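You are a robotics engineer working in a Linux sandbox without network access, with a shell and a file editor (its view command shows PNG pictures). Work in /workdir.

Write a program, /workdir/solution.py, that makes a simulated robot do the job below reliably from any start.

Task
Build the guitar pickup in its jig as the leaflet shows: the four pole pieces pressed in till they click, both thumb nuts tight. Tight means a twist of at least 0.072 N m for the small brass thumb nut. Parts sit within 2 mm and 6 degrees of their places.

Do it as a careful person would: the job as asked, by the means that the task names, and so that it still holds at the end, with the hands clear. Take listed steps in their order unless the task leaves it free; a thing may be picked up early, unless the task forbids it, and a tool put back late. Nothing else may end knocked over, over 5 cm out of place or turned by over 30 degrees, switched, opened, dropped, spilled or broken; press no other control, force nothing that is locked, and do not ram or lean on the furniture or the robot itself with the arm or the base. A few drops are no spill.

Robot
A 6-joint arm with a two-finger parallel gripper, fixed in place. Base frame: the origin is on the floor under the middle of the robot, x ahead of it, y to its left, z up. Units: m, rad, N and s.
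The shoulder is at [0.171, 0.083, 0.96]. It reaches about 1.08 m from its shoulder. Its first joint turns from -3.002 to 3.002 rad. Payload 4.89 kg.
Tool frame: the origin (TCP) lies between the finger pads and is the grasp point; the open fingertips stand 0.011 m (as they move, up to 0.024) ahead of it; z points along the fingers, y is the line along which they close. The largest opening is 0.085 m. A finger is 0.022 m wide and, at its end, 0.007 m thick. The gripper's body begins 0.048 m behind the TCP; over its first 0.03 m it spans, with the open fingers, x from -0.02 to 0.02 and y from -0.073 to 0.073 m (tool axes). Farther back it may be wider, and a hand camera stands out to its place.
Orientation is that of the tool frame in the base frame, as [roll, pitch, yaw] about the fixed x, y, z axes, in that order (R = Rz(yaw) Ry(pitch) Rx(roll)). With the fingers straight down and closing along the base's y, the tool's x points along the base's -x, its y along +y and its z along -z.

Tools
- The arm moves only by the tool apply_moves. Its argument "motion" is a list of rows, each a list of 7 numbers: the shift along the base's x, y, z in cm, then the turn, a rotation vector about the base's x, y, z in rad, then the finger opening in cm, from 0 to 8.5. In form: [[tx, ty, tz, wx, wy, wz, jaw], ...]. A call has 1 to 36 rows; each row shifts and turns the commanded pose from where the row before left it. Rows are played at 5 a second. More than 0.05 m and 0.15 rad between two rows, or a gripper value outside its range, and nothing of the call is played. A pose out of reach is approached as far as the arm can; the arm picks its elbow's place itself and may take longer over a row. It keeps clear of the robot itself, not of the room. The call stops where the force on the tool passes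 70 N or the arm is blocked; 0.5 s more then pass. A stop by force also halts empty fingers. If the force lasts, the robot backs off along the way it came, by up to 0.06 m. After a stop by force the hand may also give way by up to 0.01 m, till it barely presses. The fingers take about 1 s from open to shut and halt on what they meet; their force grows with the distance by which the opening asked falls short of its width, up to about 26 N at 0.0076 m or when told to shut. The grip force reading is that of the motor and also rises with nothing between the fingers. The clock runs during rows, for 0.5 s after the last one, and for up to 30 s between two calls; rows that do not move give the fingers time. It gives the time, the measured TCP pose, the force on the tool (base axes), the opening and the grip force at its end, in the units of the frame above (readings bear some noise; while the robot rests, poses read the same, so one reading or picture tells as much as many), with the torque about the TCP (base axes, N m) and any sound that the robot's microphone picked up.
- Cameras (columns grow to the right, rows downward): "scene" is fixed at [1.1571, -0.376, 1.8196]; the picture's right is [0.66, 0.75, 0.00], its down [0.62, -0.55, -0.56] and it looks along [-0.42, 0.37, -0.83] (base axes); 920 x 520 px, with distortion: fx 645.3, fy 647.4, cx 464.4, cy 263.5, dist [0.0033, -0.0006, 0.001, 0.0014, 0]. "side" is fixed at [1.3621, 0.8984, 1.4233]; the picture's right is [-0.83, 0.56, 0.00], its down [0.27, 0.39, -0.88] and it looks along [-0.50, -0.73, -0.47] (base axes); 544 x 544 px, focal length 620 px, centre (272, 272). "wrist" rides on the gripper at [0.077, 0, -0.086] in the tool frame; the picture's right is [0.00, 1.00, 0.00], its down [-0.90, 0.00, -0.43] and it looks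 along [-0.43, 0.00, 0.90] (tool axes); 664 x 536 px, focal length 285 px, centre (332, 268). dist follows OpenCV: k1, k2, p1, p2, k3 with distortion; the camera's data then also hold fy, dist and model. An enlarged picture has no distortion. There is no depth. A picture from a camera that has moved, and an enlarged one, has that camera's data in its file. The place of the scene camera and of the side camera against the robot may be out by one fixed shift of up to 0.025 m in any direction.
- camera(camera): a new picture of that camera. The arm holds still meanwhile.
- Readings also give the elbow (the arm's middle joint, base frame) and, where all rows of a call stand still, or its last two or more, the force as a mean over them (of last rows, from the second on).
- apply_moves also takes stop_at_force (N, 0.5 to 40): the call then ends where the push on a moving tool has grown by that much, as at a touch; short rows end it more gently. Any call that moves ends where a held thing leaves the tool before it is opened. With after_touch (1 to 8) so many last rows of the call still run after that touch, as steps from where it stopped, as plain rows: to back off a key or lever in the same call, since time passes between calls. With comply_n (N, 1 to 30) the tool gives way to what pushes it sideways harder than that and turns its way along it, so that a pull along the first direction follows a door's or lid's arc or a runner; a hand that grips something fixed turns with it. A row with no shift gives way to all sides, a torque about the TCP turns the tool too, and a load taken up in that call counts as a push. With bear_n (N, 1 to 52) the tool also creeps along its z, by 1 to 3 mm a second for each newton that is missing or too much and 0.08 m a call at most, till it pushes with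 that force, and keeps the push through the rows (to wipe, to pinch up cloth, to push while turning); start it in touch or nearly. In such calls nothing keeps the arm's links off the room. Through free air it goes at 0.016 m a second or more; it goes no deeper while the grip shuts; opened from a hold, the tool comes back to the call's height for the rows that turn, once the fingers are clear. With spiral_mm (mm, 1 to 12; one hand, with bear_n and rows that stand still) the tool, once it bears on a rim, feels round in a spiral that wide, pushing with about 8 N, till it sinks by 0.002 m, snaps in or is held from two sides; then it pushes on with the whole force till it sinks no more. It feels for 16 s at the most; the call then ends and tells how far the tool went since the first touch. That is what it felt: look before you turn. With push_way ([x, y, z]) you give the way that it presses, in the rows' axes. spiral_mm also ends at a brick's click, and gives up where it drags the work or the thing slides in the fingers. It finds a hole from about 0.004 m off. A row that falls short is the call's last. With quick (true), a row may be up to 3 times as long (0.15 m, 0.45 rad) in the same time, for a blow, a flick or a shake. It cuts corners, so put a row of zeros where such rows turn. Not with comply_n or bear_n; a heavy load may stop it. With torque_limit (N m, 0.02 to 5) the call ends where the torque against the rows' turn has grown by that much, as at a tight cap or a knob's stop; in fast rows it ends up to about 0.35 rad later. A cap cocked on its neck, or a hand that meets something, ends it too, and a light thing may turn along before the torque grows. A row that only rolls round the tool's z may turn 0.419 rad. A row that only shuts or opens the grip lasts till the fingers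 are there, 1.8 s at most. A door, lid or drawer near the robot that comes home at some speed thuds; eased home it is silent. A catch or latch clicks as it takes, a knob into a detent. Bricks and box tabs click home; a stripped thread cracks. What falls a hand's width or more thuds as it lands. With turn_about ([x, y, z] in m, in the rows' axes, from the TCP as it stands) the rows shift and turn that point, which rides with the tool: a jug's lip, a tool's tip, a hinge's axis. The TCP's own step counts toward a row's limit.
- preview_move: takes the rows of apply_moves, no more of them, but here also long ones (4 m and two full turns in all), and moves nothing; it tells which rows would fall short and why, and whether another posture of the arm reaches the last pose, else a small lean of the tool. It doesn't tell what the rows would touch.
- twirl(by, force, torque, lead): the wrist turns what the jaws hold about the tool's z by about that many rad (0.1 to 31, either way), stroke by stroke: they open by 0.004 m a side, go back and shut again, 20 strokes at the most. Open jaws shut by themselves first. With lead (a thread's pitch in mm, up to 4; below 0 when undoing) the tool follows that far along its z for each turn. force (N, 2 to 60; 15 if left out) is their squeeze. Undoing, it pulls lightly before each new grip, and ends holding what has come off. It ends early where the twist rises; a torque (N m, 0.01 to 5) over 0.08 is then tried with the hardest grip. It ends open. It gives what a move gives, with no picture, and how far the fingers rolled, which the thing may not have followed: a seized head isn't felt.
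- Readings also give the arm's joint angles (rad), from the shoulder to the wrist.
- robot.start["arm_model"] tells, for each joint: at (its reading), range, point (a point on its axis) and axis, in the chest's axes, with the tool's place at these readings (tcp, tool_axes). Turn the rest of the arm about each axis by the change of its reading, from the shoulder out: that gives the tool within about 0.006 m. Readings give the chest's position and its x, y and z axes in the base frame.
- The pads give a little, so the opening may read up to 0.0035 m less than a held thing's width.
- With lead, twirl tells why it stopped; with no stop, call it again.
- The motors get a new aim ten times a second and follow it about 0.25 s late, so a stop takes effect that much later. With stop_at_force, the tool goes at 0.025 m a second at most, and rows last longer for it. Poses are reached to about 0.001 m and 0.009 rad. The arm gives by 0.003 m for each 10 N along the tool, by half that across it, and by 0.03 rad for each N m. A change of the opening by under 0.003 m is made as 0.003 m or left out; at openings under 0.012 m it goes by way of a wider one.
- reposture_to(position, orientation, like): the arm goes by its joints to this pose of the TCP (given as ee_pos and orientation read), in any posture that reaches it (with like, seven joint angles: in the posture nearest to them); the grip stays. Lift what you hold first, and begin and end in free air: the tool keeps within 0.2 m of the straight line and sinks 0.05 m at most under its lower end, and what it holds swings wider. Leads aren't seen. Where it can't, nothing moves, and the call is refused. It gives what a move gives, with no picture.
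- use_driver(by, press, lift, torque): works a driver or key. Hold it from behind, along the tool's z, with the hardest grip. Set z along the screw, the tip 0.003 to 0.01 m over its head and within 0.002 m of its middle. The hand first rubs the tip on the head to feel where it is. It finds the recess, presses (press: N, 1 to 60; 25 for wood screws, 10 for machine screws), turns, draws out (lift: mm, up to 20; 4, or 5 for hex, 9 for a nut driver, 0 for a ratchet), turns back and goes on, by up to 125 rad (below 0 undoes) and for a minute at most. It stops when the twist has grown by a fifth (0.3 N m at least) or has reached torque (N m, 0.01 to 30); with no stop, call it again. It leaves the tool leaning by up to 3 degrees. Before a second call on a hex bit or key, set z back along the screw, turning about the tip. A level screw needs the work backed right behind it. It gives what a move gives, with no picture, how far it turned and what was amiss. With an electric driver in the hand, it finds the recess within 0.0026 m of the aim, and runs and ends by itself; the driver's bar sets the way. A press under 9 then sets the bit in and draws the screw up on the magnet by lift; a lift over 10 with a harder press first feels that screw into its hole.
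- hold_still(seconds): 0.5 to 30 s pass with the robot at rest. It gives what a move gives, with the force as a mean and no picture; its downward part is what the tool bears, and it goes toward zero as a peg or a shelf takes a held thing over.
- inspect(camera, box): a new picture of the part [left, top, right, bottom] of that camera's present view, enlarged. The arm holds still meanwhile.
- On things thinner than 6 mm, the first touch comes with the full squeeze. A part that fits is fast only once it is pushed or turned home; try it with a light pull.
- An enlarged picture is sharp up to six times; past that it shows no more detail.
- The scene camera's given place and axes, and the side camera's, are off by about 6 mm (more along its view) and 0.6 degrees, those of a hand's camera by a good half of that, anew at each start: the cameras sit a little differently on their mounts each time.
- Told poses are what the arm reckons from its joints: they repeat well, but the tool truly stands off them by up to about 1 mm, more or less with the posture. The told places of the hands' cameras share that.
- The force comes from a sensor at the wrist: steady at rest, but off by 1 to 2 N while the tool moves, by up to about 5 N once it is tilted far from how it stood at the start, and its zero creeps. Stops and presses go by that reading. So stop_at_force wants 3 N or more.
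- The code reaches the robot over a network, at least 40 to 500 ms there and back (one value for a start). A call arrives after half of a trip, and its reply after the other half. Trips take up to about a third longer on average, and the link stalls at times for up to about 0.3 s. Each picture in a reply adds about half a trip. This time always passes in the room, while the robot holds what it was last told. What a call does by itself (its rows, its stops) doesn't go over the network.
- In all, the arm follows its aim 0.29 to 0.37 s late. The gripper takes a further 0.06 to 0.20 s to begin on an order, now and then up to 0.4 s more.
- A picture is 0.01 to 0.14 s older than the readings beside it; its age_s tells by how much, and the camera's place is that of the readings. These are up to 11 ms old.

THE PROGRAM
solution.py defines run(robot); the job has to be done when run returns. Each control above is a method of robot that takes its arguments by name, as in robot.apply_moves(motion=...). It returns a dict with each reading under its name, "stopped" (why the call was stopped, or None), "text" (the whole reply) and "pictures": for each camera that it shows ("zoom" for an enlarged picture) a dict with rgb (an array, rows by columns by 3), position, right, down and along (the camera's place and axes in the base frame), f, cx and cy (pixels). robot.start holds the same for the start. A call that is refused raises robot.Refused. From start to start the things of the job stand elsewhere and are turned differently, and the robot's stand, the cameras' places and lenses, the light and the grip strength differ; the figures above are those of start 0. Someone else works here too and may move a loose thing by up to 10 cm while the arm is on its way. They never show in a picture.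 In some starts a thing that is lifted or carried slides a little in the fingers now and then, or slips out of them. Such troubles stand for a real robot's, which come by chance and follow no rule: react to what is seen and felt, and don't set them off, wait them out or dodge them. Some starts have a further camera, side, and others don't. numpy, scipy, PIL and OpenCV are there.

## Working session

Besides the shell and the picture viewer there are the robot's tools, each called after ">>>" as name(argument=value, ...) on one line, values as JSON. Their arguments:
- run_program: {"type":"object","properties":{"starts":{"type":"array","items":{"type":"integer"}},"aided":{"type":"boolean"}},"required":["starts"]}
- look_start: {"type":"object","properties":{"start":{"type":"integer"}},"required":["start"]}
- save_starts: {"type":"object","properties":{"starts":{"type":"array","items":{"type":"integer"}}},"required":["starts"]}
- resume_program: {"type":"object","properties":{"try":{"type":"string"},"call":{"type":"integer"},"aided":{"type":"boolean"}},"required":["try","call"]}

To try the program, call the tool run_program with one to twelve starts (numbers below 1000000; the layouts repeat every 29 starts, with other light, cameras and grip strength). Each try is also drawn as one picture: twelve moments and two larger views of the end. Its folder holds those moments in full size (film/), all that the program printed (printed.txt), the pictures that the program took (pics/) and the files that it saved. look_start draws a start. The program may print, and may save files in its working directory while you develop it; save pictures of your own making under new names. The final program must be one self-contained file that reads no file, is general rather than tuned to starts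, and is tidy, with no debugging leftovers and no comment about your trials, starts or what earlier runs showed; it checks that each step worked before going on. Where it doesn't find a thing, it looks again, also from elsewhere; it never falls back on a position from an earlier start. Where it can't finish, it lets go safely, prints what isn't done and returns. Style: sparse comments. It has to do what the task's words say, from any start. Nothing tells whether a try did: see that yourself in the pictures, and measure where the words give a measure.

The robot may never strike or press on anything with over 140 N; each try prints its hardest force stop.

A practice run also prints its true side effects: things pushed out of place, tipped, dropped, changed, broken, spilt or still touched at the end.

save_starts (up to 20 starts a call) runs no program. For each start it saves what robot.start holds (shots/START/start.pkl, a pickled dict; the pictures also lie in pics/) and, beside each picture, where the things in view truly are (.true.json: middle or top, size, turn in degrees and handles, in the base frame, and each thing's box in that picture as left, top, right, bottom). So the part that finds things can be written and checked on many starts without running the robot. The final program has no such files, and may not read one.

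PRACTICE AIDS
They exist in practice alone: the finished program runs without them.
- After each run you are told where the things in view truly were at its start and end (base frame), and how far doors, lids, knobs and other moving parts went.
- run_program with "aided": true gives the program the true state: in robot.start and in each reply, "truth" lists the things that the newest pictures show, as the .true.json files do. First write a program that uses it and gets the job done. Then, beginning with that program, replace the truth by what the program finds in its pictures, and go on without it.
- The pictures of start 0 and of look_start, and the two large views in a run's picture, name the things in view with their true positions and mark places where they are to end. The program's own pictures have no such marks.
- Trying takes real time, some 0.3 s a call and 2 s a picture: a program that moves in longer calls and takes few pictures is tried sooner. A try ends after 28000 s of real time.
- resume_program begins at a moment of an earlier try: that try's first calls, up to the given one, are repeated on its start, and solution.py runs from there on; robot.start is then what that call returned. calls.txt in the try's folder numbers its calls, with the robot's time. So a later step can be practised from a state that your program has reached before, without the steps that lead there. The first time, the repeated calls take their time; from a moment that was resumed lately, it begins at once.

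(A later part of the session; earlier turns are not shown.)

```bash
cd /workdir && cat src/a_geom.py src/b_model.py src/c_view.py
```

```text
"""Builds a guitar pickup in its jig. Lengths are in mm, poses are 4x4 matrices in the base frame."""
import collections
import contextlib
import functools
import itertools
import math

import cv2
import numpy as np
from scipy import ndimage
from scipy.optimize import least_squares
from scipy.spatial import cKDTree
from scipy.spatial.distance import cdist
from scipy.spatial.transform import Rotation

UP = np.array([0., 0., 1.])


# ---------------------------------------------------------------- geometry

def pose(at=(0, 0, 0), turn=(0, 0, 0)):
    T = np.eye(4)
    T[:3, :3] = Rotation.from_rotvec(turn).as_matrix()
    T[:3, 3] = at
    return T


def inv(T):
    out = np.eye(4)
    out[:3, :3] = T[:3, :3].T
    out[:3, 3] = -T[:3, :3].T @ T[:3, 3]
    return out


def carry(T, points):
    return np.asarray(points, float) @ T[:3, :3].T + T[:3, 3]


def shifted(T, by):
    return pose(by) @ T


def turned(T, turn, about=None):
    about = T[:3, 3] if about is None else np.asarray(about, float)
    return pose(about, turn) @ pose(-about) @ T


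def rotvec(T):
    return Rotation.from_matrix(T[:3, :3]).as_rotvec()


def difference(A, B):
    """Shift and turn, in base axes, that lead from B to A."""
    return np.r_[A[:3, 3] - B[:3, 3], rotvec(A @ inv(B))]


def norm(v):
    return float(np.linalg.norm(v))


def unit(v):
    return v / (np.linalg.norm(v, axis=-1, keepdims=True) + 1e-12)


def yaw_of(T):
    return math.atan2(T[1, 0], T[0, 0])


def tilt_of(T):
    return math.acos(np.clip(T[2, 2], -1, 1))


def wrap(angle, period=2 * math.pi):
    return (angle + period / 2) % period - period / 2


def turn_between(a, b):
    axis = np.cross(a, b)
    return unit(axis) * math.atan2(norm(axis), np.dot(a, b))


def rounded(length, width, radius=0., x=0., y=0.):
    corners = []
    for k, (sx, sy) in enumerate(((1, 1), (-1, 1), (-1, -1), (1, -1))):
        a = (k + np.linspace(0, 1, 7 if radius else 1)) * math.pi / 2
        corners.append(np.c_[x + sx * (length / 2 - radius) + radius * np.cos(a),
                             y + sy * (width / 2 - radius) + radius * np.sin(a)])
    return np.vstack(corners)


def circle(diameter, x=0.):
    return rounded(diameter, diameter, diameter / 2, x)


def trace(outline, step):
    """Evenly spread points of a closed outline, with their tangents."""
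    ring = np.vstack([outline, outline[:1]])
    run = np.r_[0, np.cumsum(np.linalg.norm(np.diff(ring, axis=0), axis=1))]
    count = max(20, round(run[-1] / step))
    at = (np.arange(count) + .5) * run[-1] / count
    here, ahead, behind = (np.c_[np.interp((at + d) % run[-1], run, ring[:, 0]),
                                 np.interp((at + d) % run[-1], run, ring[:, 1])] for d in (0, .3, -.3))
    return here, unit(ahead - behind)


class Shape:
    """A solid of upright prisms and holes (outline, foot, top), rods (x, diameter, foot, top) and hollows (outline, top)."""
    CELL = .25

    def __init__(self, prisms, holes=(), rods=(), hollows=(), step=2.):
        self.rods = rods
        solids = list(prisms) + [(circle(d, x), z0, z1) for x, d, z0, z1 in rods]
        corners = np.vstack([o for o, _, _ in solids])
        self.lo = np.r_[corners.min(0), min(s[1] for s in solids)]
        self.hi = np.r_[corners.max(0), max(s[2] for s in solids)]
        self.middle = (self.lo + self.hi) / 2
        self.radius = norm(self.hi - self.lo) / 2
        size = np.ceil((self.hi - self.lo)[:2] / self.CELL).astype(int) + 9
        self.foot, self.top = np.full(size, np.inf), np.full(size, -np.inf)
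        for outline, z0, z1 in solids:
            inner = self._cells(outline)
            self.foot[inner] = np.minimum(self.foot[inner], z0)
            self.top[inner] = np.maximum(self.top[inner], z1)
        for outline, z0, _ in holes:
            self.top[self._cells(outline)] = z0
        for outline, z1 in hollows:
            self.foot[self._cells(outline)] = z1
        self.core = ndimage.minimum_filter(self.top, 3)
        edges = []
        rims = [(o, z, face) for o, z0, z1 in prisms for z, face in ((z1, 1), (z0, -1))]
        rims += [(o[::-1], z1, 1) for o, _, z1 in holes] + [(o[::-1], 0, -1) for o, _ in hollows]
        rims += [(o[::-1], self.foot[self.index(o.mean(0))], -1) for o, z0, _ in holes if z0 == 0]
        for outline, z, face in rims:
            p, t = trace(outline, step)
            flat = np.zeros(len(p))
            edges.append(np.c_[p, flat + z, t, flat, t[:, 1], -t[:, 0], flat, flat + face])
        edges = np.vstack(edges)
        free = ~self.inside(edges[:, :3] + .8 * edges[:, 6:9] - .3 * edges[:, 9:] * UP)
        self.edges = edges[free & (edges[:, 2] > self.foot[self.index(edges[:, :3] - .8 * edges[:, 6:9])] - .1)]
        self.cloud = self._surface(solids)
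        self.body = self._interior()

    def _cells(self, outline):
        mask = np.zeros(self.top.shape, np.uint8)
        corners = ((outline - self.lo[:2]) / self.CELL + 4)[:, ::-1]
        return cv2.fillPoly(mask, [np.round(corners * 16).astype(np.int32)], 1, shift=4) > 0

    def index(self, p):
        cell = np.round((p[..., :2] - self.lo[:2]) / self.CELL + 4).astype(int)
        return np.clip(cell[..., 0], 0, len(self.top) - 1), np.clip(cell[..., 1], 0, self.top.shape[1] - 1)

    def _surface(self, solids):
        walls = [np.c_[p, np.full(len(p), z)] for outline, z0, z1 in solids for p in [trace(outline, 2.)[0]]
                 for z in np.linspace(z0, z1, 2 + int((z1 - z0) / 4))]
        grid = np.stack(np.meshgrid(*(np.arange(self.lo[k] + 1.5, self.hi[k], 3.) for k in (0, 1))), -1).reshape(-1, 2)
        foot, top = self.foot[self.index(grid)], self.top[self.index(grid)]
        return np.vstack(walls + [np.c_[grid, z][top > foot] for z in (foot, top)] + [self.edges[self.edges[:, 9] > 0, :3]])

    def _interior(self, depth=1.1, count=800):
        points = np.random.default_rng(0).uniform(self.lo, self.hi, (40 * count, 3))
        around = depth * np.vstack([np.eye(3), -np.eye(3)])
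        return points[self.inside(points[:, None] + around).all(1)][:count]

    def inside(self, p):
        cell = self.index(p)
        return (p[..., 2] < self.core[cell] - .2) & (p[..., 2] > self.foot[cell] + .05)

    def hides(self, points, eye):
        """Which of the points this solid hides from the eye; all in its own frame."""
        way = unit(eye - points)
        with np.errstate(divide='ignore', invalid='ignore'):
            a, b = (self.lo - points) / way, (self.hi - points) / way
        near = np.fmax(np.fmin(a, b).max(1), .5)
        far = np.fmax(a, b).min(1)
        hidden = far > near
        reach = near[hidden, None] + (far - near)[hidden, None] * np.linspace(.02, .98, 14)
        hidden[hidden] = self.inside(points[hidden, None] + reach[..., None] * way[hidden, None]).any(1)
        return hidden

    def contour(self, eye):
        """Points and tangents of the edges that show from the eye."""
        p, t, side, face = self.edges[:, :3], self.edges[:, 3:6], self.edges[:, 6:9], self.edges[:, 9]
        way = unit(eye - p)
        shows = ((way * side).sum(1) > .05) | (way[:, 2] * face > 0)
        points, tangents = [p[shows]], [t[shows]]
        for x, diameter, z0, z1 in self.rods:
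            axis = np.array([[x, 0, z] for z in np.arange(z0 + 1.5, z1 - 1, 1.5)])
            across = unit(np.cross(UP, eye - axis[0])) * diameter / 2
            points += [axis + across, axis - across]
            tangents.append(np.tile(UP, (2 * len(axis), 1)))
        points, tangents = np.vstack(points), np.vstack(tangents)
        shows = ~self.hides(points, eye)
        return points[shows], tangents[shows]


# ---------------------------------------------------------------- the hand

def tip_reach(gap):
    """How far the fingertips stand ahead of the TCP."""
    return math.sqrt(56. ** 2 - (gap / 2 - 6.8) ** 2) - 31.9


def hand_outline(gap):
    """Corner pairs of boxes, in the tool frame, that cover what the camera sees of the hand."""
    tip, inner = tip_reach(gap), gap / 2
    boxes = [((-11.7, inner - .3, tip - 38), (11.7, inner + 8, tip + 2)),
             ((-9, inner + 6, tip - 38), (9, inner + 16, tip - 9)),
             ((-18, inner + 1, tip - 52), (18, inner + 32, tip - 35)),
             ((-20, min(inner, 20), -75), (20, max(inner + 33, 61), tip - 50))]
    boxes += [((lo[0], -hi[1], lo[2]), (hi[0], -lo[1], hi[2])) for lo, hi in boxes]
    return boxes + [((-32, -38, -90), (32, 38, -52))]


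def hand_steps(shut, wide):
    """The hand's underside while the fingers go from one opening to the other: x from and to, |y| from and to, z."""
    tip, inner, outer = tip_reach(shut), shut / 2, wide / 2
    return np.array([(-11, 11, inner, outer + 6.8, tip), (-11, 11, inner, outer + 12.3, tip - 5.3),
                     (-11, 11, inner, outer + 17, tip - 15), (-20, 20, -9, outer + 33, tip - 35),
                     (-22, 22, -9, max(outer + 33, 60), -46), (-42, 42, -9, 45, -74), (0, 105, -9, 45, -60)])


@functools.cache
def underside(shut, wide):
    def spread(a, b):
        return np.linspace(a, b, 2 + int((b - a) / 10))

    return np.array([(x, side * y, z) for x0, x1, y0, y1, z in hand_steps(shut, wide)
                     for x in spread(x0, x1) for y in spread(max(y0, 0), y1) for side in (1, -1)])


def hand_points(tool, shut, wide):
    return carry(tool, underside(round(shut), round(wide)))


def headroom(tool, points, shut, wide, margin):
    """How far the hand can advance along its fingers before it comes to one of the points."""
    x, y, z = carry(inv(tool), points).T
    y, room = abs(y), 999.
    for x0, x1, y0, y1, bottom in hand_steps(shut, wide):
        under = (x > x0 - margin) & (x < x1 + margin) & (y > y0 - margin) & (y < y1 + margin)
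        room = min(room, z[under].min(initial=999.) - bottom)
    return room


MOUNT = pose((76.9, 0, -85.4), (0, -.4442, 0)) @ pose(turn=(0, 0, math.pi / 2))
DOWN = pose(turn=(0, math.pi, 0))


def hand_pose(at, yaw=0., lean=(0, 0, 0)):
    """Fingers down; at yaw 0 the camera is on the robot's side."""
    return pose(at, lean) @ pose(turn=(0, 0, yaw)) @ DOWN


def yaw_and_lean(T):
    lean = turn_between(UP, -T[:3, 2])
    return yaw_of(pose(turn=-lean) @ T @ inv(DOWN)), lean


def between(A, B, share):
    return hand_pose(*(a + (b - a) * share for a, b in zip((A[:3, 3], *yaw_and_lean(A)), (B[:3, 3], *yaw_and_lean(B)))))


# ---------------------------------------------------------------- the things

NAMES = {'base': 'base plate', 'pole': 'pole piece', 'coil': 'coil', 'fibre': 'fibre plate', 'cover': 'cover',
         'ring': 'mounting ring', 'nut': 'thumb nut', 'rack': 'rack of pole pieces'}
POLE_X, STUD_X, RACK_X = (-22.5, -7.5, 7.5, 22.5), (-50, 50), (-54, -18, 18, 54)


def bores(diameter, places, top, foot=0):
    return [(circle(diameter, x), foot, top) for x in places]


def bracket(side):
    return side * np.array([(34.2, -23.9), (66.9, -23.9), (66.9, 23.9), (34.2, 23.9),
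                            (34.2, 15.8), (58.8, 15.8), (58.8, -15.8), (34.2, -15.8)])


SHAPES = {
    'base': Shape([(rounded(116, 30, 3), 0, 4.9)], bores(6.5, POLE_X, 4.9, 1), [(x, 4, 4.9, 30) for x in STUD_X]),
    'pole': Shape([(circle(4.4), 0, 26)], rods=[(0, 6, .5, 25.5)]),
    'coil': Shape([(rounded(68.6, 21.7, 10.85), 0, 11)], [(rounded(53, 7.8, 3.9), 0, 11)]),
    'fibre': Shape([(rounded(69, 22, 5.2), 0, 3)], bores(7.15, POLE_X, 3)),
    'cover': Shape([(rounded(79, 29.6, 5), 0, 21.5), (rounded(114, 16, 3), 0, 12)],
                   bores(7.35, POLE_X, 21.5) + bores(4.9, STUD_X, 12), hollows=[(rounded(73, 24.2, 3), 18.5)]),
    'ring': Shape([(rounded(124, 46, 6), 0, 5)], [(rounded(80.6, 31.3, 2), 0, 5)] + bores(5, STUD_X, 5)),
    'nut': Shape([(circle(14.5), 4.7, 13.8), (circle(9), 0, 4.7)], bores(4.6, [0], 13.8),
                 [(0, 14.5, 4.7, 13.8), (0, 9, 0, 4.7)]),
    'stud': Shape([(circle(4), 7.9, 8)], rods=[(0, 4, 0, 7.9)]),
    'jig': Shape([(rounded(155.3, 55.7), 0, 7.8)] + [(bracket(side), 7.8, 12.4) for side in (1, -1)]),
    'rack': Shape([(rounded(140, 24), 0, 11.8)], bores(6.8, RACK_X, 11.8, 4.5)),
    'rest': Shape([(rounded(58, 44), 0, 2.8)] + [(rounded(7.8, 44, 0, x), 2.8, 9.9) for x in (-24, 24)]),
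}
SHAPES['jig'].body = SHAPES['jig'].body[SHAPES['jig'].body[:, 2] > 8]

# Colour against the bench's wood, as logs of red to green, green to blue and brightness; then the spread of each.
COLOURS = {
    'base': ((-.08, -.25, -1.13), (.06, .1, .35)),
    'pole': ((-.05, -.17, -.5), (.07, .12, .45)),
    'coil': ((.53, .52, -.8), (.15, .2, .55)),
    'fibre': ((.85, -.08, -1.), (.15, .12, .45)),
    'cover': ((-.05, -.02, .2), (.06, .07, .18)),
    'ring': ((.31, .11, -.69), (.08, .11, .3)),
    'nut': ((.15, .58, -.15), (.12, .2, .6)),
    'jig': ((.14, -.1, -.9), (.08, .1, .35)),
    'rack': ((.09, .14, -.18), (.05, .07, .2)),
    'rest': ((.07, .12, -.1), (.05, .07, .2)),
}
PLATES, ROUND, FIXTURES = ('base', 'fibre', 'ring'), ('pole', 'nut'), ('jig', 'rack', 'rest')
REVERSIBLE = ('pole', 'coil', 'fibre', 'ring')
QUARTER = math.pi / 2

# The rolls about its own x at which a part may come to rest, and from how far past such a roll it falls back to it.
LIES = {'base': (0, 2.11, math.pi), 'pole': (0, QUARTER), 'coil': (0, QUARTER), 'fibre': (0, QUARTER),
        'cover': (0, QUARTER, math.pi), 'ring': (0, QUARTER), 'nut': (0, QUARTER, math.pi)}
TIPS = {'base': 1.15, 'pole': 0, 'coil': .85, 'fibre': 1.1, 'cover': .7, 'ring': 1.1, 'nut': 0}


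def lowest(shape, T):
    return carry(T, shape.cloud)[:, 2].min()


@functools.cache
def resting(kind, roll):
    """A thing's pose where it lies at that roll on the plane z = 0, with its middle over the origin."""
    T = pose(turn=(roll, 0, 0))
    return shifted(T, -np.r_[carry(T, SHAPES[kind].middle)[:2], lowest(SHAPES[kind], T)])


def end_for_end(kind, T):
    return T @ turned(np.eye(4), (0, math.pi, 0), SHAPES[kind].middle)


def tidied(kind, T):
    """Of the poses that look alike, the most upright one, with its y pointing upward if it has toppled."""
    if kind in REVERSIBLE and T[2, 2] < 0:
        T = end_for_end(kind, T)
    return T @ pose(turn=(0, 0, math.atan2(-T[2, 0], T[2, 1]) if kind in ROUND else math.pi * (T[2, 1] < -.5)))


def nearest_lie(kind, T):
    return min(LIES.get(kind, (0,)), key=lambda roll: abs(roll - tilt_of(T)))


class Hold:
    """Two faces to grip; their frame lies midway between their upper brims, with y across them."""

    def __init__(self, brim, width, half_length, height, overlap=0., roll=0., turn=0., cost=0.):
        self.frame = pose(brim, (-roll, 0, 0)) @ pose(turn=(0, 0, turn))
        self.width, self.half_length, self.height, self.depth, self.cost = width, half_length, height, height + overlap, cost


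HOLDS = {
    'base': [Hold((0, 0, 4.9), 30, 55, 4.9, .5), Hold((0, 15, 2.45), 4.9, 35, 12, roll=QUARTER),
             Hold((0, 0, 0), 30, 55, 4.9, 2, math.pi)]
    + [Hold((x, 0, 30), 4, 2, 13, turn=QUARTER, cost=4) for x in STUD_X],
    'pole': [Hold((0, 0, 26), 6, 2, 9), Hold((0, 0, 13), 6, 11, 3, .5, QUARTER, QUARTER),
             Hold((0, 1, 13), 26, 1, 3, 1.5, QUARTER, cost=1)],
    'coil': [Hold((0, 0, 11), 21.7, 23, 8), Hold((0, 0, 11), 68.6, 2, 8, turn=QUARTER, cost=.7),
             Hold((0, 10.85, 5.5), 11, 23, 10, roll=QUARTER)],
    'fibre': [Hold((0, 0, 3), 22, 29, 3, .7), Hold((0, 0, 3), 69, 6, 3, .7, turn=QUARTER, cost=.7),
              Hold((0, 11, 1.5), 3, 29, 8, roll=QUARTER)],
    'cover': [Hold((0, 0, 21.5), 29.6, 34, 12.5), Hold((0, 0, 21.5), 79, 9, 8, turn=QUARTER, cost=3),
              Hold((0, 14.8, 10.75), 21.5, 34, 12, roll=QUARTER), Hold((0, 0, 0), 29.6, 34, 12, roll=math.pi)],
    'ring': [Hold((0, 0, 5), 46, 56, 5, .7), Hold((0, 23, 2.5), 5, 56, 9, roll=QUARTER)]
    + [Hold((x, 0, 5), 21.7, 3, 5, .7, turn=QUARTER, cost=3) for x in (-51.15, 51.15)],
    'nut': [Hold((0, 0, 13.8), 14.7, 2, 6.8), Hold((0, 0, 9.2), 14.7, 4, 5, roll=QUARTER, turn=QUARTER),
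            Hold((0, 2, 6.9), 13.8, 3, 6, roll=QUARTER, cost=1), Hold((0, 0, 4.7), 14.7, 2, 7, roll=math.pi)],
}

# Where, in a toppled round part's frame, the pads' lower corner goes to turn it by a right angle; and the hand's lean.
CORNERS = {('pole', QUARTER): (0, -3, 20), ('nut', QUARTER): (0, -7.25, 13), ('nut', math.pi): (0, 2.5, 13.8)}
TIPPING_LEAN = 1.

# Height of a part's place over the base plate's underside; how far above that it first meets what guides it;
# and how far above that it may be let go.
Seat = collections.namedtuple('Seat', 'height rim slack')
SEATS = {'base': Seat(0, 4.5, 1.8), 'pole': Seat(1, 4, 3.1), 'coil': Seat(5, 22, 4), 'fibre': Seat(16, 11, 3),
         'cover': Seat(5, 25, 1.8), 'ring': Seat(17, 13, 3), 'nut': Seat(22, 8, 6.2)}
JIG_FLOOR, POLE_IN_RACK = 8.1, 4.5


# ---------------------------------------------------------------- pictures

class View:
    """A picture of the hand camera, with the tool's pose and opening at that time."""
    BLURS = (1., 2., 4.)

    def __init__(self, picture, tool, gap, mount):
        self.rgb, self.tool, self.gap = picture['rgb'], tool, gap
        self.f, self.centre = picture['f'], np.array([picture['cx'], picture['cy']]) - .5
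        self.fields = {}
        self.remount(mount)

    def remount(self, mount):
        self.camera = self.tool @ mount
        self.eye, self.to_camera = self.camera[:3, 3], inv(self.camera)
        self.free = np.ones(self.rgb.shape[:2], np.uint8)
        for lo, hi in hand_outline(self.gap):
            corners = carry(self.tool, list(itertools.product(*zip(lo, hi))))
            cv2.fillConvexPoly(self.free, cv2.convexHull(self.project(corners).astype(np.int32)), 0)

    def project(self, points):
        q = carry(self.to_camera, points)
        return self.f * q[..., :2] / np.maximum(q[..., 2:], 1.) + self.centre

    def rays(self, pixels):
        q = (np.asarray(pixels, float) - self.centre) / self.f
        return np.concatenate([q, np.ones_like(q[..., :1])], -1) @ self.camera[:3, :3].T

    def on_level(self, pixels, z):
        rays = self.rays(pixels)
        return self.eye + rays * (z - self.eye[2]) / rays[..., 2:]

    def sees(self, points):
        u, v = np.moveaxis(np.round(self.project(points)).astype(int), -1, 0)
        h, w = self.free.shape
        return (u > 2) & (v > 2) & (u < w - 3) & (v < h - 3) & (self.free[v.clip(0, h - 1), u.clip(0, w - 1)] > 0)

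    def sample(self, image, pixels):
        grid = np.asarray(pixels, np.float32)
        return cv2.remap(image, grid if grid.ndim == 3 else grid[None], None, cv2.INTER_LINEAR,
                         borderMode=cv2.BORDER_REPLICATE)

    def tones(self):
        """Each pixel's colour against that of the bench's wood."""
        r, g, b = np.moveaxis(np.log(cv2.GaussianBlur(self.rgb, (0, 0), 1).astype(np.float32) + 8), -1, 0)
        tones = np.dstack([r - g, g - b, g])
        some = tones[::4, ::4][self.free[::4, ::4] > 0]
        wood = np.array([.2, .34, np.percentile(some[:, 2], 75)])
        for spread in (2, 1.5, 1, 1):
            weight = np.exp(-np.square((some - wood) / (.06, .12, .3) / spread).sum(1) / 2) + 1e-9
            wood = weight @ some / weight.sum()
        return tones - wood.astype(np.float32)

    def detail(self):
        level = np.log(self.rgb.astype(np.float32) + 20)
        return cv2.GaussianBlur(level, (0, 0), 1.2) - cv2.GaussianBlur(level, (0, 0), 4)

    def agreement(self, other, points):
        """How like every second pixel's surroundings the other view shows the points that they lie on."""
        mine, its = self.detail[::2, ::2], other.sample(other.detail, other.project(points))
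        shared, whole = (cv2.GaussianBlur(product.sum(2), (0, 0), 3) for product in (2 * mine * its, mine ** 2 + its ** 2))
        return shared / (whole + .02 ** 2)

    def raised_edges(self, others, bench):
        """Points on the edges that the other views show alike only at some height over the bench."""
        heights, pixels, scores = np.arange(0, 80, 2.5), np.indices(self.free.shape)[::-1, ::2, ::2].transpose(1, 2, 0), []
        for height in heights:
            points = self.on_level(pixels, bench + height)
            seen = [other.sees(points) for other in others]
            scores.append(sum(self.agreement(other, points) * shows for other, shows in zip(others, seen)) / np.maximum(sum(seen), 1.5))
        score, height = np.max(scores, 0), heights[np.argmax(scores, 0)]
        rival = np.where(abs(heights[:, None, None] - height) > 10, scores, -1).max(0)
        power = np.linalg.norm(self.field(1.), axis=-1)
        edge = (power > .15 ** 2) & (power > cv2.dilate(power, None, iterations=5) / 2) & (cv2.erode(self.free, None, iterations=8) > 0)
        raised = ndimage.binary_opening((score > .45) & (score > rival + .12) & (height > 6)) & edge[::2, ::2]
        return self.on_level(pixels[raised], bench + height[raised, None])

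    def beside_edges(self, solids):
        """A mask that blanks out the solids' edges."""
        mask = np.ones_like(self.free)
        for shape, T in solids:
            points, tangents = shape.contour(carry(inv(T), self.eye))
            ends = np.stack([self.project(carry(T, points + side * tangents)) for side in (-1.1, 1.1)], 1)
            width = max(2, round(1.8 * self.f / norm(T[:3, 3] - self.eye)))
            cv2.polylines(mask, list(np.round(ends.clip(-1e4, 1e4)).astype(np.int32)), False, 0, width)
        return mask

    def beside(self, cloud):
        """A mask that blanks out a thing."""
        hull = cv2.convexHull(self.project(cloud).clip(-1e4, 1e4).astype(np.int32))
        return cv2.erode(cv2.fillConvexPoly(np.ones_like(self.free), hull, 0), None, iterations=round(self.f / 120))

    def field(self, blur):
        if blur not in self.fields:
            self.fields[blur] = edge_field(self.rgb, blur)
        return self.fields[blur]

    def edges_near(self, pixels, normals, span):
        """Offset along each normal of the likeliest edge within span pixels, and its strength."""
        blur = min(self.BLURS, key=lambda b: abs(math.log(b * 5 / span)))
        steps = np.linspace(-1, 1, 13)
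        field = self.sample(self.field(blur), pixels[:, None] + (steps * span)[:, None] * normals[:, None])
        nx, ny = normals[:, :1], normals[:, 1:]
        power = np.sqrt(np.maximum(field[..., 0] * (nx * nx - ny * ny) + field[..., 1] * 2 * nx * ny, 0))
        before, here, after = power[:, :-2], power[:, 1:-1], power[:, 2:]
        clarity = here ** 2 / (here ** 2 + FAINT_EDGE ** 2) * ((here >= before) & (here > after))
        rows, best = np.arange(len(pixels)), (clarity * np.exp(-1.5 * steps[1:-1] ** 2)).argmax(1)
        before, here, after = before[rows, best], here[rows, best], after[rows, best]
        between = np.clip((after - before) / (2 * np.maximum(2 * here - before - after, 1e-9)), -.5, .5)
        return (best - 5 + between) * span / 6, clarity[rows, best]

    def changes_since(self, earlier):
        """How much each pixel stands out as changed against a picture from the same place."""
        pixels = np.indices(self.free.shape)[::-1].transpose(1, 2, 0)
        new, old = (np.log(cv2.GaussianBlur(view.rgb.astype(np.float32), (0, 0), .8) + 20) for view in (self, earlier))
        old = earlier.sample(old, earlier.project(self.eye + 300 * self.rays(pixels)))
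        old += np.median((new - old)[self.free > 0], 0)
        change = np.square(new - new.clip(cv2.erode(old, None), cv2.dilate(old, None))).sum(2)
        change = change / (change + .3 ** 2) * self.free
        return cv2.GaussianBlur(change, (0, 0), self.f / 250) - .6 * cv2.GaussianBlur(change, (0, 0), self.f / 40)


FAINT_EDGE = .1


def edge_field(rgb, blur):
    """Colour gradient as a vector of doubled angle; its length is the squared step height."""
    level = cv2.GaussianBlur(np.log(rgb.astype(np.float32) + 25), (0, 0), blur)
    gx, gy = (cv2.Sobel(level, -1, k, 1 - k, scale=math.hypot(blur, 1) * 2.5 / 8) for k in (1, 0))
    return np.dstack([(gx * gx - gy * gy).sum(2), (2 * gx * gy).sum(2)])


def likeness(tones, kind):
    usual, spread = np.array(COLOURS[kind], np.float32)
    return np.exp(-np.square((tones - usual) / spread).sum(-1) / 4)


def in_sight(points, view, others):
    shows = view.sees(points)
    for other, at in others:
        back = inv(at)
        shows[shows] = ~other.hides(carry(back, points[shows]), carry(back, view.eye))
    return shows


def visible_edges(shape, T, view, others=()):
    """The edges of a shape at T that the view can show, and the count of those that face it."""
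    points, tangents = shape.contour(carry(inv(T), view.eye))
    shows = in_sight(carry(T, points), view, others)
    return points[shows], tangents[shows], len(points)


def measure_edges(T, view, points, tangents, span, slide=(0, 0)):
    """For each edge point: miss in mm, clarity, image normal, and how the miss changes with a shift of the point."""
    world = carry(T, points)
    pixels = view.project(world)
    along = unit(view.project(world + .1 * tangents @ T[:3, :3].T) - pixels)
    normals = np.c_[-along[:, 1], along[:, 0]]
    q = carry(view.to_camera, world)
    scale = view.f / np.maximum(q[:, 2], 1.)
    offset, clarity = view.edges_near(pixels + np.outer(scale, slide), normals, max(span * scale.mean(), 2.5))
    slope = np.c_[normals, -(normals * q[:, :2]).sum(1) / q[:, 2]] @ view.camera[:3, :3].T
    return offset / scale, clarity, normals, slope


# How far a fit may stray, along and about the base's axes.
FREE, LEVEL = np.array([20, 20, 20, .7, .7, .7]), np.array([20, 20, .1, .001, .001, .7])
STEADY, UPRIGHT = np.array([3, 3, .1, .004, .004, .05]), np.array([3, 3, .1, .002, .002, .002])
COARSE, FINE = (4, 3, 2, 1.5, 1, 1), (2, 1.4, 1, .7, .5, .5)
Match = collections.namedtuple('Match', 'pose score scores')


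def fit(shape, T, views, spans=FINE, leeway=FREE, others=(), axes=np.eye(3)):
    """Moves the shape from T onto the edges in the views. A view's score is the share of the edges that it bears out."""
    first, slides, scores = T, np.zeros((len(views), 2)), np.zeros(len(views))
    ranges = np.array([norm(T[:3, 3] - view.eye) for view in views])
    stiffness = np.diag(1 / np.square(np.r_[leeway, np.repeat(.1 + ranges / 1500, 2)]))
    stiffness[:6, :6] = np.kron(np.eye(2), axes) @ stiffness[:6, :6] @ np.kron(np.eye(2), axes.T)
    for k, span in enumerate(spans):
        if k % 3 == 0:
            seen = [visible_edges(shape, T, view, others) for view in views]
        H, g = stiffness, -stiffness @ np.r_[difference(T, first), slides.ravel()]
        for n, (view, (points, tangents, count)) in enumerate(zip(views, seen)):
            scores[n] = 0
            if len(points) < 8:
                continue
            miss, clarity, normals, slope = measure_edges(T, view, points, tangents, span, slides[n])
            pixel = ranges[n] / view.f
            width = max(span * .3, pixel * .8)
            weight = clarity / (1 + (miss / width) ** 2) ** 2 / (2 * width) ** 2
            J = np.zeros((len(points), len(g)))
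            J[:, :3], J[:, 3:6] = slope, np.cross(points @ T[:3, :3].T, slope)
            J[:, 6 + 2 * n:8 + 2 * n] = normals
            H, g = H + J.T @ (J * weight[:, None]), g + J.T @ (weight * miss)
            scores[n] = (clarity * np.exp(-(miss / max(.35, pixel)) ** 2)).sum() / max(len(points), count * .55)
        step = np.linalg.solve(H, g)
        T, slides = turned(shifted(T, step[:3]), step[3:6]), slides + step[6:].reshape(-1, 2)
    return Match(T, np.sort(scores)[-2:].mean(), scores)


def best(matches):
    return max(matches, key=lambda match: match.score)
```

```bash
cd /workdir && cat src/d_arm.py src/e_calib.py src/f_find.py
```

```text
# ---------------------------------------------------------------- the arm

class Trouble(Exception):
    """A step did not work out, and may be tried again."""


class GiveUp(Exception):
    """The job can't be finished."""


class Arm:
    """Keeps track of the pose that the robot was told, since its moves are relative to that."""
    OPEN = 85.

    def __init__(self, robot):
        self.robot, self.mount, self.jaw, self.sounds = robot, MOUNT, self.OPEN, []
        self.shoulder = 1000 * np.add(robot.start['chest position'], robot.start['arm_model']['point'][0])
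        self.read(robot.start)
        self.resync()

    def wrist(self, T):
        """The first joint's angle, and the places of the wrist's joints from the hand back."""
        last = T[:3, 3] - 242 * T[:3, 2]
        x, y, _ = last - self.shoulder
        azimuth = math.atan2(y, x) - math.asin(min(127 / math.hypot(x, y), 1))
        across = np.array([-math.sin(azimuth), math.cos(azimuth), 0])
        middle = last - 100 * unit(np.cross(T[:3, 2], across))
        return azimuth, np.array([last, middle, middle - 127 * across])

    def spare_reach(self, T):
        return 817 - norm(self.wrist(T)[1][-1] - self.shoulder)

    def can_take(self, T, bench):
        """Whether the joints allow the pose, with the wrist well above the bench."""
        (azimuth, joints), (yaw, lean) = self.wrist(T), yaw_and_lean(T)
        return (abs(yaw) < 3 and abs(azimuth - yaw) < 2.9 - .4 * norm(lean) and norm(lean) < 1.12
                and joints[:, 2].min() > bench + 95 and norm(joints[-1] - self.shoulder) < 814)

    def within_reach(self, T, spare=5., about=None):
        """The pose, leant outward as far as it takes to reach it."""
        axis = unit(np.cross(T[:3, 3] - self.shoulder, UP))
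        for lean in np.arange(0, .7, .01):
            leant = turned(T, lean * axis, about)
            if self.spare_reach(leant) > spare:
                break
        return leant

    def read(self, reply):
        self.reply = reply
        self.tool = pose(np.array(reply['ee_pos']) * 1000, Rotation.from_euler('xyz', reply['orientation']).as_rotvec())
        self.gap = reply['finger_gap'] * 1000
        self.force = np.array(reply['force'], float)
        self.sounds += [line for line in reply.get('text', '').splitlines() if line.startswith('heard')]

    def resync(self):
        joints = self.reply['joint angles']
        self.aim, self.yaw, self.landings = self.tool, joints[0] - joints[-1], 0

    def rows(self, target, step=45.):
        (yaw0, lean0), (yaw1, lean1) = yaw_and_lean(self.aim), yaw_and_lean(target)
        yaw0, self.yaw = self.yaw + wrap(yaw0 - self.yaw), yaw1
        start, way = self.aim[:3, 3], target[:3, 3] - self.aim[:3, 3]
        count = max(1, math.ceil(norm(way) / step), math.ceil((abs(yaw1 - yaw0) + norm(lean1 - lean0)) / .14))
        rows = []
        for share in np.arange(1, count + 1) / count:
            T = hand_pose(start + way * share, yaw0 + (yaw1 - yaw0) * share, lean0 + (lean1 - lean0) * share)
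            change, self.aim = difference(T, self.aim), T
            rows.append([*(change[:3] / 10), *change[3:], self.jaw / 10])
        return rows

    def still(self, count=1):
        return [[0., 0., 0., 0., 0., 0., self.jaw / 10]] * count

    def play(self, rows, **options):
        """Plays the rows; tells whether they ran to their end."""
        for k in range(0, len(rows), 36):
            self.read(self.robot.apply_moves(motion=[[float(v) for v in row] for row in rows[k:k + 36]], **options))
            if self.reply['stopped'] or 'out of reach' in self.reply['text']:
                self.resync()
                if 'left the tool' in (self.reply['stopped'] or ''):
                    raise Trouble('the part slipped out of the fingers')
                return False
        return True

    def go(self, *targets, jaw=None, step=45.):
        """Moves through free air."""
        self.jaw = self.jaw if jaw is None else float(jaw)
        if not self.play([row for target in targets for row in self.rows(target, step)]):
            raise Trouble('the arm did not get through')
        self.landings += 1
        slip = difference(self.tool, self.aim) / min(self.landings + .5, 6)
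        self.aim = turned(shifted(self.aim, slip[:3]), slip[3:])

    def settle(self, target, points, within):
        """The arm lands a little off; it lands anew until the points, given in the tool frame, stand right sideways."""
        self.go(target, step=6)
        for k in range(9):
            miss = carry(target, points) - carry(self.tool, points)
            if np.linalg.norm(miss[:, :2], axis=1).max() < within * (1 + k / 10):
                break
            aside = turned(shifted(target, (3 * math.cos(2.4 * k), 3 * math.sin(2.4 * k), 2)), (0, 0, .02 * (-1) ** k))
            self.go(aside, aside, target)

    def feel(self, target, force=4., step=2.):
        """Moves slowly; tells whether the hand met something on the way."""
        way, before = unit(target[:3, 3] - self.aim[:3, 3]), self.force
        if not self.play(self.rows(target, step), stop_at_force=force):
            return True
        pressing = (before - self.force) @ way > 1.8
        if pressing and force < 6:
            self.play(self.rows(shifted(self.aim, way * (difference(self.tool, self.aim)[:3] @ way))))
        return pressing

    def drag(self, shift):
        self.play(self.rows(shifted(self.aim, shift), 1.5), bear_n=5)
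        self.resync()

    def set_jaw(self, jaw):
        self.jaw = float(min(jaw, self.OPEN))
        self.play(self.still())

    def heard(self, sound):
        return any(sound in line for line in self.sounds)

    def twirl(self, by, torque, lead):
        """Turns what stands between the jaws; tells why it stopped."""
        self.read(self.robot.twirl(by=by, force=15, torque=torque, lead=lead))
        self.resync()
        self.jaw = self.gap
        return self.reply['stopped'] or ''

    def look(self, point, width):
        """An enlarged picture that is about so wide at the point."""
        q = carry(inv(self.tool @ self.mount), point)
        lens = self.robot.start['pictures']['wrist']
        size = np.array(lens['rgb'].shape[1::-1])
        half = size / 2 * np.clip(width * lens['f'] / q[2] / size[0], 1 / 6, 1)
        middle = np.clip(lens['f'] * q[:2] / q[2] + (lens['cx'], lens['cy']), half, size - half)
        box = [round(float(v)) for v in np.r_[middle - half, middle + half]]
        picture = self.robot.inspect(camera='wrist', box=box)['pictures']['zoom']
        axes = Rotation.from_matrix(np.array([picture[k] for k in ('right', 'down', 'along')]).T)
        told = pose(np.array(picture['position']) * 1000, axes.as_rotvec()) @ inv(MOUNT)
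        apart = difference(self.tool, told)
        return View(picture, turned(shifted(told, apart[:3] / 2), apart[3:] * .3), self.gap, self.mount)


# ---------------------------------------------------------------- where the camera really sits

def landmarks(views):
    """Pairs of sight lines, in camera axes, to marks that two of the views share."""
    finder, found, pairs = cv2.SIFT_create(1500, contrastThreshold=.012), [], []
    for view in views:
        grey = cv2.GaussianBlur(cv2.cvtColor(view.rgb, cv2.COLOR_RGB2GRAY), (0, 0), .7)
        marks, looks = finder.detectAndCompute(grey, view.free)
        if len(marks) > 10:
            pixels = np.array([mark.pt for mark in marks]) - .25
            found.append((view, unit(np.c_[(pixels - view.centre) / view.f, np.ones(len(pixels))]), looks))
    for (a, rays_a, looks_a), (b, rays_b, looks_b) in itertools.combinations(found, 2):
        same = [m for m, rival in cv2.BFMatcher().knnMatch(looks_a, looks_b, k=2) if m.distance < .75 * rival.distance]
        if norm(a.eye - b.eye) > 40:
            pairs.append((a, rays_a[[m.queryIdx for m in same]], b, rays_b[[m.trainIdx for m in same]]))
    return pairs


def triangulate(pairs, mount):
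    """The marks' places, and by how much (in mm at 250 mm) their sight lines pass each other."""
    points, misses = [], []
    for a, rays_a, b, rays_b in pairs:
        A, B = a.tool @ mount, b.tool @ mount
        rays_a, rays_b, baseline = rays_a @ A[:3, :3].T, rays_b @ B[:3, :3].T, B[:3, 3] - A[:3, 3]
        normal = np.cross(rays_a, rays_b)
        depth = (np.cross(baseline, rays_b) * normal).sum(1) / (np.square(normal).sum(1) + 1e-12)
        points.append(A[:3, 3] + rays_a * depth[:, None])
        misses.append(unit(normal) @ baseline / np.maximum(abs(depth), 100) * 250)
    return np.vstack(points), np.concatenate(misses)


def commonest_height(points, within):
    z = np.sort(points[:, 2])
    level = z[(np.searchsorted(z, z + within) - np.searchsorted(z, z - within)).argmax()]
    return float(np.median(z[abs(z - level) < within]))


def calibrate(pairs):
    """The mount that makes the sight lines meet. Its shift along the tool stays unknown."""
    def mount_of(x):
        return turned(shifted(MOUNT, (x[0], x[1], 0)), x[2:] / 1000)

    def misfit(x, scale):
        misses = triangulate(pairs, mount_of(x))[1]
        return np.r_[misses / np.hypot(misses, 2 * scale), x / (4, 4, 12, 12, 12)]

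    x = np.zeros(5)
    for scale in (3, 1, .4, .2):
        x = least_squares(misfit, x, args=(scale,)).x
    return mount_of(x)


# ---------------------------------------------------------------- finding things

@functools.cache
def template(kind, roll):
    """How a lying thing shows from about above: edge points by height with their normals' angles, and points on and around it."""
    shape, T = SHAPES[kind], resting(kind, roll)
    edges = []
    for azimuth in np.arange(6) * math.pi / 3:
        way = np.array([.3 * math.cos(azimuth), .3 * math.sin(azimuth), 1])
        points, tangents = shape.contour(carry(inv(T), 900 * way))
        tangents = tangents @ T[:3, :3].T
        tangents -= np.outer(tangents[:, 2], way)
        edges.append(np.c_[carry(T, points), np.arctan2(tangents[:, 0], -tangents[:, 1])])
    edges = np.vstack(edges)
    band = (edges[:, 2].max() - edges[:, 2]) // 4.5
    rims = [edges[band == k] for k in np.unique(band) if np.mean(band == k) > .08]
    grid = np.mgrid[-90:90, -90:90, :1].reshape(3, -1).T
    apart = cKDTree(carry(T, shape.cloud)[:, :2]).query(grid[:, :2], distance_upper_bound=5)[0]
    return rims, carry(T, shape.body), grid[abs(apart - 4) < .6]


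class Plan:
    """The views, laid over each other as seen from straight above, without the edges of the known solids."""

    def __init__(self, views, bench, lo, hi, cell=1.5, known=()):
        self.views, self.bench, self.cell = views, bench, cell
        self.grid = np.stack(np.meshgrid(*(np.arange(lo[k], hi[k], cell) for k in (0, 1))), -1)
        self.smooth = [cv2.GaussianBlur(view.rgb, (0, 0), .5 * cell * view.f / (view.eye[2] - bench)) for view in views]
        self.unexplained = [view.beside_edges(known) for view in views]
        self.layers = {}

    def sightings(self, height):
        """For each view, the pixels that show a plane over the bench, and the view's share in each."""
        points = np.dstack([self.grid, np.full(self.grid.shape[:2], self.bench + height)])
        seen = np.array([ndimage.binary_erosion(view.sees(points), iterations=2) for view in self.views], np.float32)
        return ((view.project(points), share) for view, share in zip(self.views, seen / np.maximum(seen.sum(0), 1.3)))

    def edges(self, height):
        height = round(height / 2) * 2
        if height not in self.layers:
            edges = 0
            for view, smooth, unexplained, (pixels, share) in zip(self.views, self.smooth, self.unexplained, self.sightings(height)):
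                field = edge_field(view.sample(smooth, pixels), .8) * view.sample(unexplained, pixels)[..., None]
                edges = edges + field * (share / (np.linalg.norm(field, axis=-1) + .15 ** 2))[..., None]
            self.layers[height] = edges
        return self.layers[height]

    def colour(self, height, rating):
        return sum(rating(view.sample(view.tones, pixels)) * share for view, (pixels, share) in zip(self.views, self.sightings(height)))

    def stencil(self, points, weights, yaw, half):
        image = np.zeros((2 * half + 1,) * 2, np.float32)
        cells = np.round(carry(pose(turn=(0, 0, yaw)), points[:, :3])[:, :2] / self.cell).astype(int) + half
        np.add.at(image, (cells[:, 1], cells[:, 0]), weights)
        return cv2.GaussianBlur(image, (0, 0), .7)

    def cells(self, points):
        cells = np.round((np.asarray(points)[..., :2] - self.grid[0, 0]) / self.cell).astype(int)
        return cells[..., 1].clip(0, len(self.grid) - 1), cells[..., 0].clip(0, self.grid.shape[1] - 1)

    def distance_from(self, points):
        empty = np.ones(self.grid.shape[:2], bool)
        empty[self.cells(points)] = False
        return ndimage.distance_transform_edt(empty) * self.cell

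    def bare(self):
        """Where nothing but the bench's wood shows."""
        wood = self.colour(0, lambda tones: (abs(tones - (0, 0, -.1)) < (.13, .22, .5)).all(-1))
        busy = cv2.GaussianBlur(np.linalg.norm(self.edges(0), axis=-1), (0, 0), 6)
        return (cv2.GaussianBlur(wood, (0, 0), 5) > .55) & (busy < .22)

    def scores(self, kind, roll, floor, taken):
        """How well a thing fits at each place by its edges and its colour, beside the points that are taken; and at which yaw."""
        shape, (rims, body, around) = SHAPES[kind], template(kind, roll)
        count, half = sum(map(len, rims)), int((shape.radius + 6) / self.cell) + 2
        clear = (self.distance_from(taken) > 3).astype(np.float32)
        colour = self.colour(floor + body[:, 2].mean(), lambda tones: likeness(tones, kind)) * (1 if kind in PLATES else .4 * clear)
        fields = [[field * clear for field in cv2.split(self.edges(floor + rim[:, 2].mean()))] for rim in rims]
        halves = 1 if roll == 0 or kind in REVERSIBLE else 2
        steps = 1 if kind in ROUND and roll != QUARTER else max(int(shape.radius * 1.2 / self.cell), 8) * halves
        scores, yaws = np.full_like(colour, -1), np.zeros_like(colour)
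        for yaw in np.linspace(0, halves * math.pi, steps, endpoint=False):
            patch = self.stencil(body, 1 / len(body), yaw, half) - self.stencil(around, .7 / len(around), yaw, half)
            score = cv2.filter2D(colour, -1, patch)
            for rim, pair in zip(rims, fields):
                for field, part in zip(pair, (np.cos, np.sin)):
                    score += cv2.filter2D(field, -1, self.stencil(rim, part(2 * (rim[:, 3] + yaw)) / count, yaw, half))
            if kind not in PLATES:
                score /= np.maximum(cv2.filter2D(clear, -1, self.stencil(np.vstack(rims), 1 / count, yaw, half)), .5) ** .7
            yaws[score > scores] = yaw
            scores = np.maximum(scores, score)
        return scores, yaws

    def peaks(self, scores, count, apart):
        scores = scores.copy()
        for _ in range(count):
            cell = np.unravel_index(scores.argmax(), scores.shape)
            yield cell
            scores[np.linalg.norm(self.grid - self.grid[cell], axis=-1) < max(10, apart)] = -9

    def guess(self, kind, roll, floor, cell, yaw):
        return pose((*self.grid[cell], self.bench + floor), (0, 0, yaw)) @ resting(kind, roll)


def views_of(shape, T, views):
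    """The views that show most of a shape, the steepest first."""
    points = carry(T, shape.body)
    shares = [view.sees(points).mean() for view in views]
    rank = [share + unit(view.eye - T[:3, 3])[2] for view, share in zip(views, shares)]
    return [views[k] for k in np.argsort(rank)[::-1] if shares[k] > .4][:4]


def colour_score(kind, T, views, others):
    points, scores = carry(T, SHAPES[kind].body), [0]
    for view in views:
        shows = in_sight(points, view, others)
        alike = likeness(view.sample(view.tones, view.project(points))[0], kind)
        scores.append(alike[shows].sum() / max(shows.sum(), len(points) / 2))
    return max(scores)


def levelled(kind, T, floor):
    """The pose in which a thing rests on a level floor, nearest to T."""
    middle = carry(T, SHAPES[kind].middle)
    return pose((*middle[:2], floor), (0, 0, yaw_of(T))) @ resting(kind, nearest_lie(kind, T))


def fit_leaning(kind, T, views, bench):
    """Tries the ways in which a thing may lean on something, about where it shows at T."""
    shape, eye = SHAPES[kind], views[0].eye
    pivot = shape.body.mean(0)
    middle, tries = carry(T, pivot), []
    pitches = (0,) if kind in ROUND and nearest_lie(kind, T) == QUARTER else (0, .2, -.2, .42, -.42)
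    for roll, pitch in itertools.product((0, .2, -.2, .45, -.45, .7, -.7), pitches):
        R = (pose(turn=(0, 0, yaw_of(T))) @ pose(turn=(0, pitch, 0)) @ pose(turn=(nearest_lie(kind, T) + roll, 0, 0))
             @ pose(-pivot))
        z = max(bench - lowest(shape, R), middle[2] + 2)
        at = eye + (middle - eye) * (z - eye[2]) / (middle[2] - eye[2])
        spans = COARSE[2:] if kind in ROUND else (6,) + COARSE[:-1]
        tries.append(fit(shape, shifted(R, at), views[:1], spans, FREE * (1, 1, .3, .3, .3, 1)))
    tries.sort(key=lambda match: -match.score)
    return best(fit(shape, match.pose, views, COARSE[2 * (kind in ROUND):] + FINE) for match in tries[:5])


def footing(kind, T, bench, others):
    """Whether the bench or the others hold a thing in this pose, and what share of it lies inside them."""
    cloud, body = carry(T, SHAPES[kind].cloud), carry(T, SHAPES[kind].body)
    level = min(abs(tilt_of(T) - roll) for roll in LIES[kind]) < .12
    borne, inside = level and cloud[:, 2].min() < bench + 2.5, body[:, 2] < bench - 1
    for other, at in others:
        borne |= cKDTree(carry(at, other.cloud)).query(cloud)[0].min() < 3
        inside |= other.inside(carry(inv(at), body))
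    return borne, inside.mean()


def match_near(kind, guess, views, bench, others):
    """The best pose of a thing near a guess; its score falls where it floats or cuts into something."""
    shape = SHAPES[kind]
    views = views_of(shape, guess, views)
    others = [(s, T) for s, T in others if norm(T[:3, 3] - guess[:3, 3]) < s.radius + shape.radius + 40]
    if not views:
        return Found(guess, 0, 0)
    spans = COARSE + FINE
    if kind == 'nut' and nearest_lie(kind, guess) == QUARTER:
        spun = (turned(guess, yaw * UP, carry(guess, shape.middle)) for yaw in np.arange(16) * math.pi / 8)
        guess = best(fit(shape, T, views, spans, LEVEL + (0, 0, 2, 0, 0, 0)) for T in spun).pose
    matches = [fit(shape, levelled(kind, guess, bench), views, spans, LEVEL, others)]
    raised = lowest(shape, guess) > bench + 2 or abs(tilt_of(guess) - nearest_lie(kind, guess)) > .05
    may_lean = kind not in FIXTURES and (kind in PLATES or raised or matches[0].score < .6)
    if may_lean and colour_score(kind, guess, views, ()) > .15:
        match = best([fit_leaning(kind, guess, views, bench), fit(shape, guess, views, spans)])
        T = tidied(kind, match.pose)
        level = levelled(kind, T, 0)
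        if norm(rotvec(T @ inv(level))) < (.15 if kind in ROUND else .05):
            floor = carry(T, shape.middle)[2] - carry(level, shape.middle)[2]
            if floor < bench + 1.5:
                match = fit(shape, shifted(level, bench * UP), views, spans, LEVEL, others)
            elif kind in ROUND:
                match = fit(shape, shifted(level, floor * UP), views, FINE, LEVEL + (0, 0, 5, 0, 0, 0), others)
        if lowest(shape, match.pose) < bench + 48:
            matches.append(match)
    found = []
    for match in matches:
        borne, inside = footing(kind, match.pose, bench, others) if kind not in FIXTURES else (True, 0)
        doubt = .12 * (not borne and kind not in PLATES) + max(inside - .1, 0)
        found.append(Found(tidied(kind, match.pose), match.score - doubt, colour_score(kind, match.pose, views, others)))
    return best(found)


def match_pole(guesses, views, bench, others):
    """The best pose of a pole piece near the guesses; it is taken to lie or stand straight if that fits about as well."""
    shape, spans, found = SHAPES['pole'], COARSE[1:] + FINE, []
    tries = sorted((fit(shape, T, views, COARSE[1:], FREE / 4) for T in guesses), key=lambda match: -match.scores.mean())
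    for rough, slide in itertools.product(tries[:6], (0, -3, 3)):
        leaning = fit(shape, rough.pose @ pose((0, 0, slide)), views, spans, FREE / 4)
        T = tidied('pole', leaning.pose)
        level = levelled('pole', T, 0)
        floor = carry(T, shape.middle)[2] - carry(level, shape.middle)[2]
        floor, sink = (bench, 0) if floor < bench + 2.5 else (floor, 3)
        straight = fit(shape, shifted(level, floor * UP), views, spans, LEVEL + (0, 0, sink, 0, 0, 0))
        for match, doubt in ((straight, 0), (leaning, .05)):
            borne, inside = footing('pole', match.pose, bench, others)
            found.append(Found(tidied('pole', match.pose), match.scores.mean() - doubt - inside - .1 * (not borne), 0))
    return best(found)


Found = collections.namedtuple('Found', 'pose score colour')


def convincing(kind, found, fallen=False):
    if kind == 'pole':
        return found.score > .4
    # A fallen part may be half hidden, but edges in the wood may pass for a cover on its side.
    score = found.score + fallen * (-.06 if kind == 'cover' else .13)
    alike = score > (.4 if kind in FIXTURES else .45) and score + found.colour > (.85 if kind == 'jig' else 1.05)
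    return alike or found.score > .66 and found.colour > .05
```

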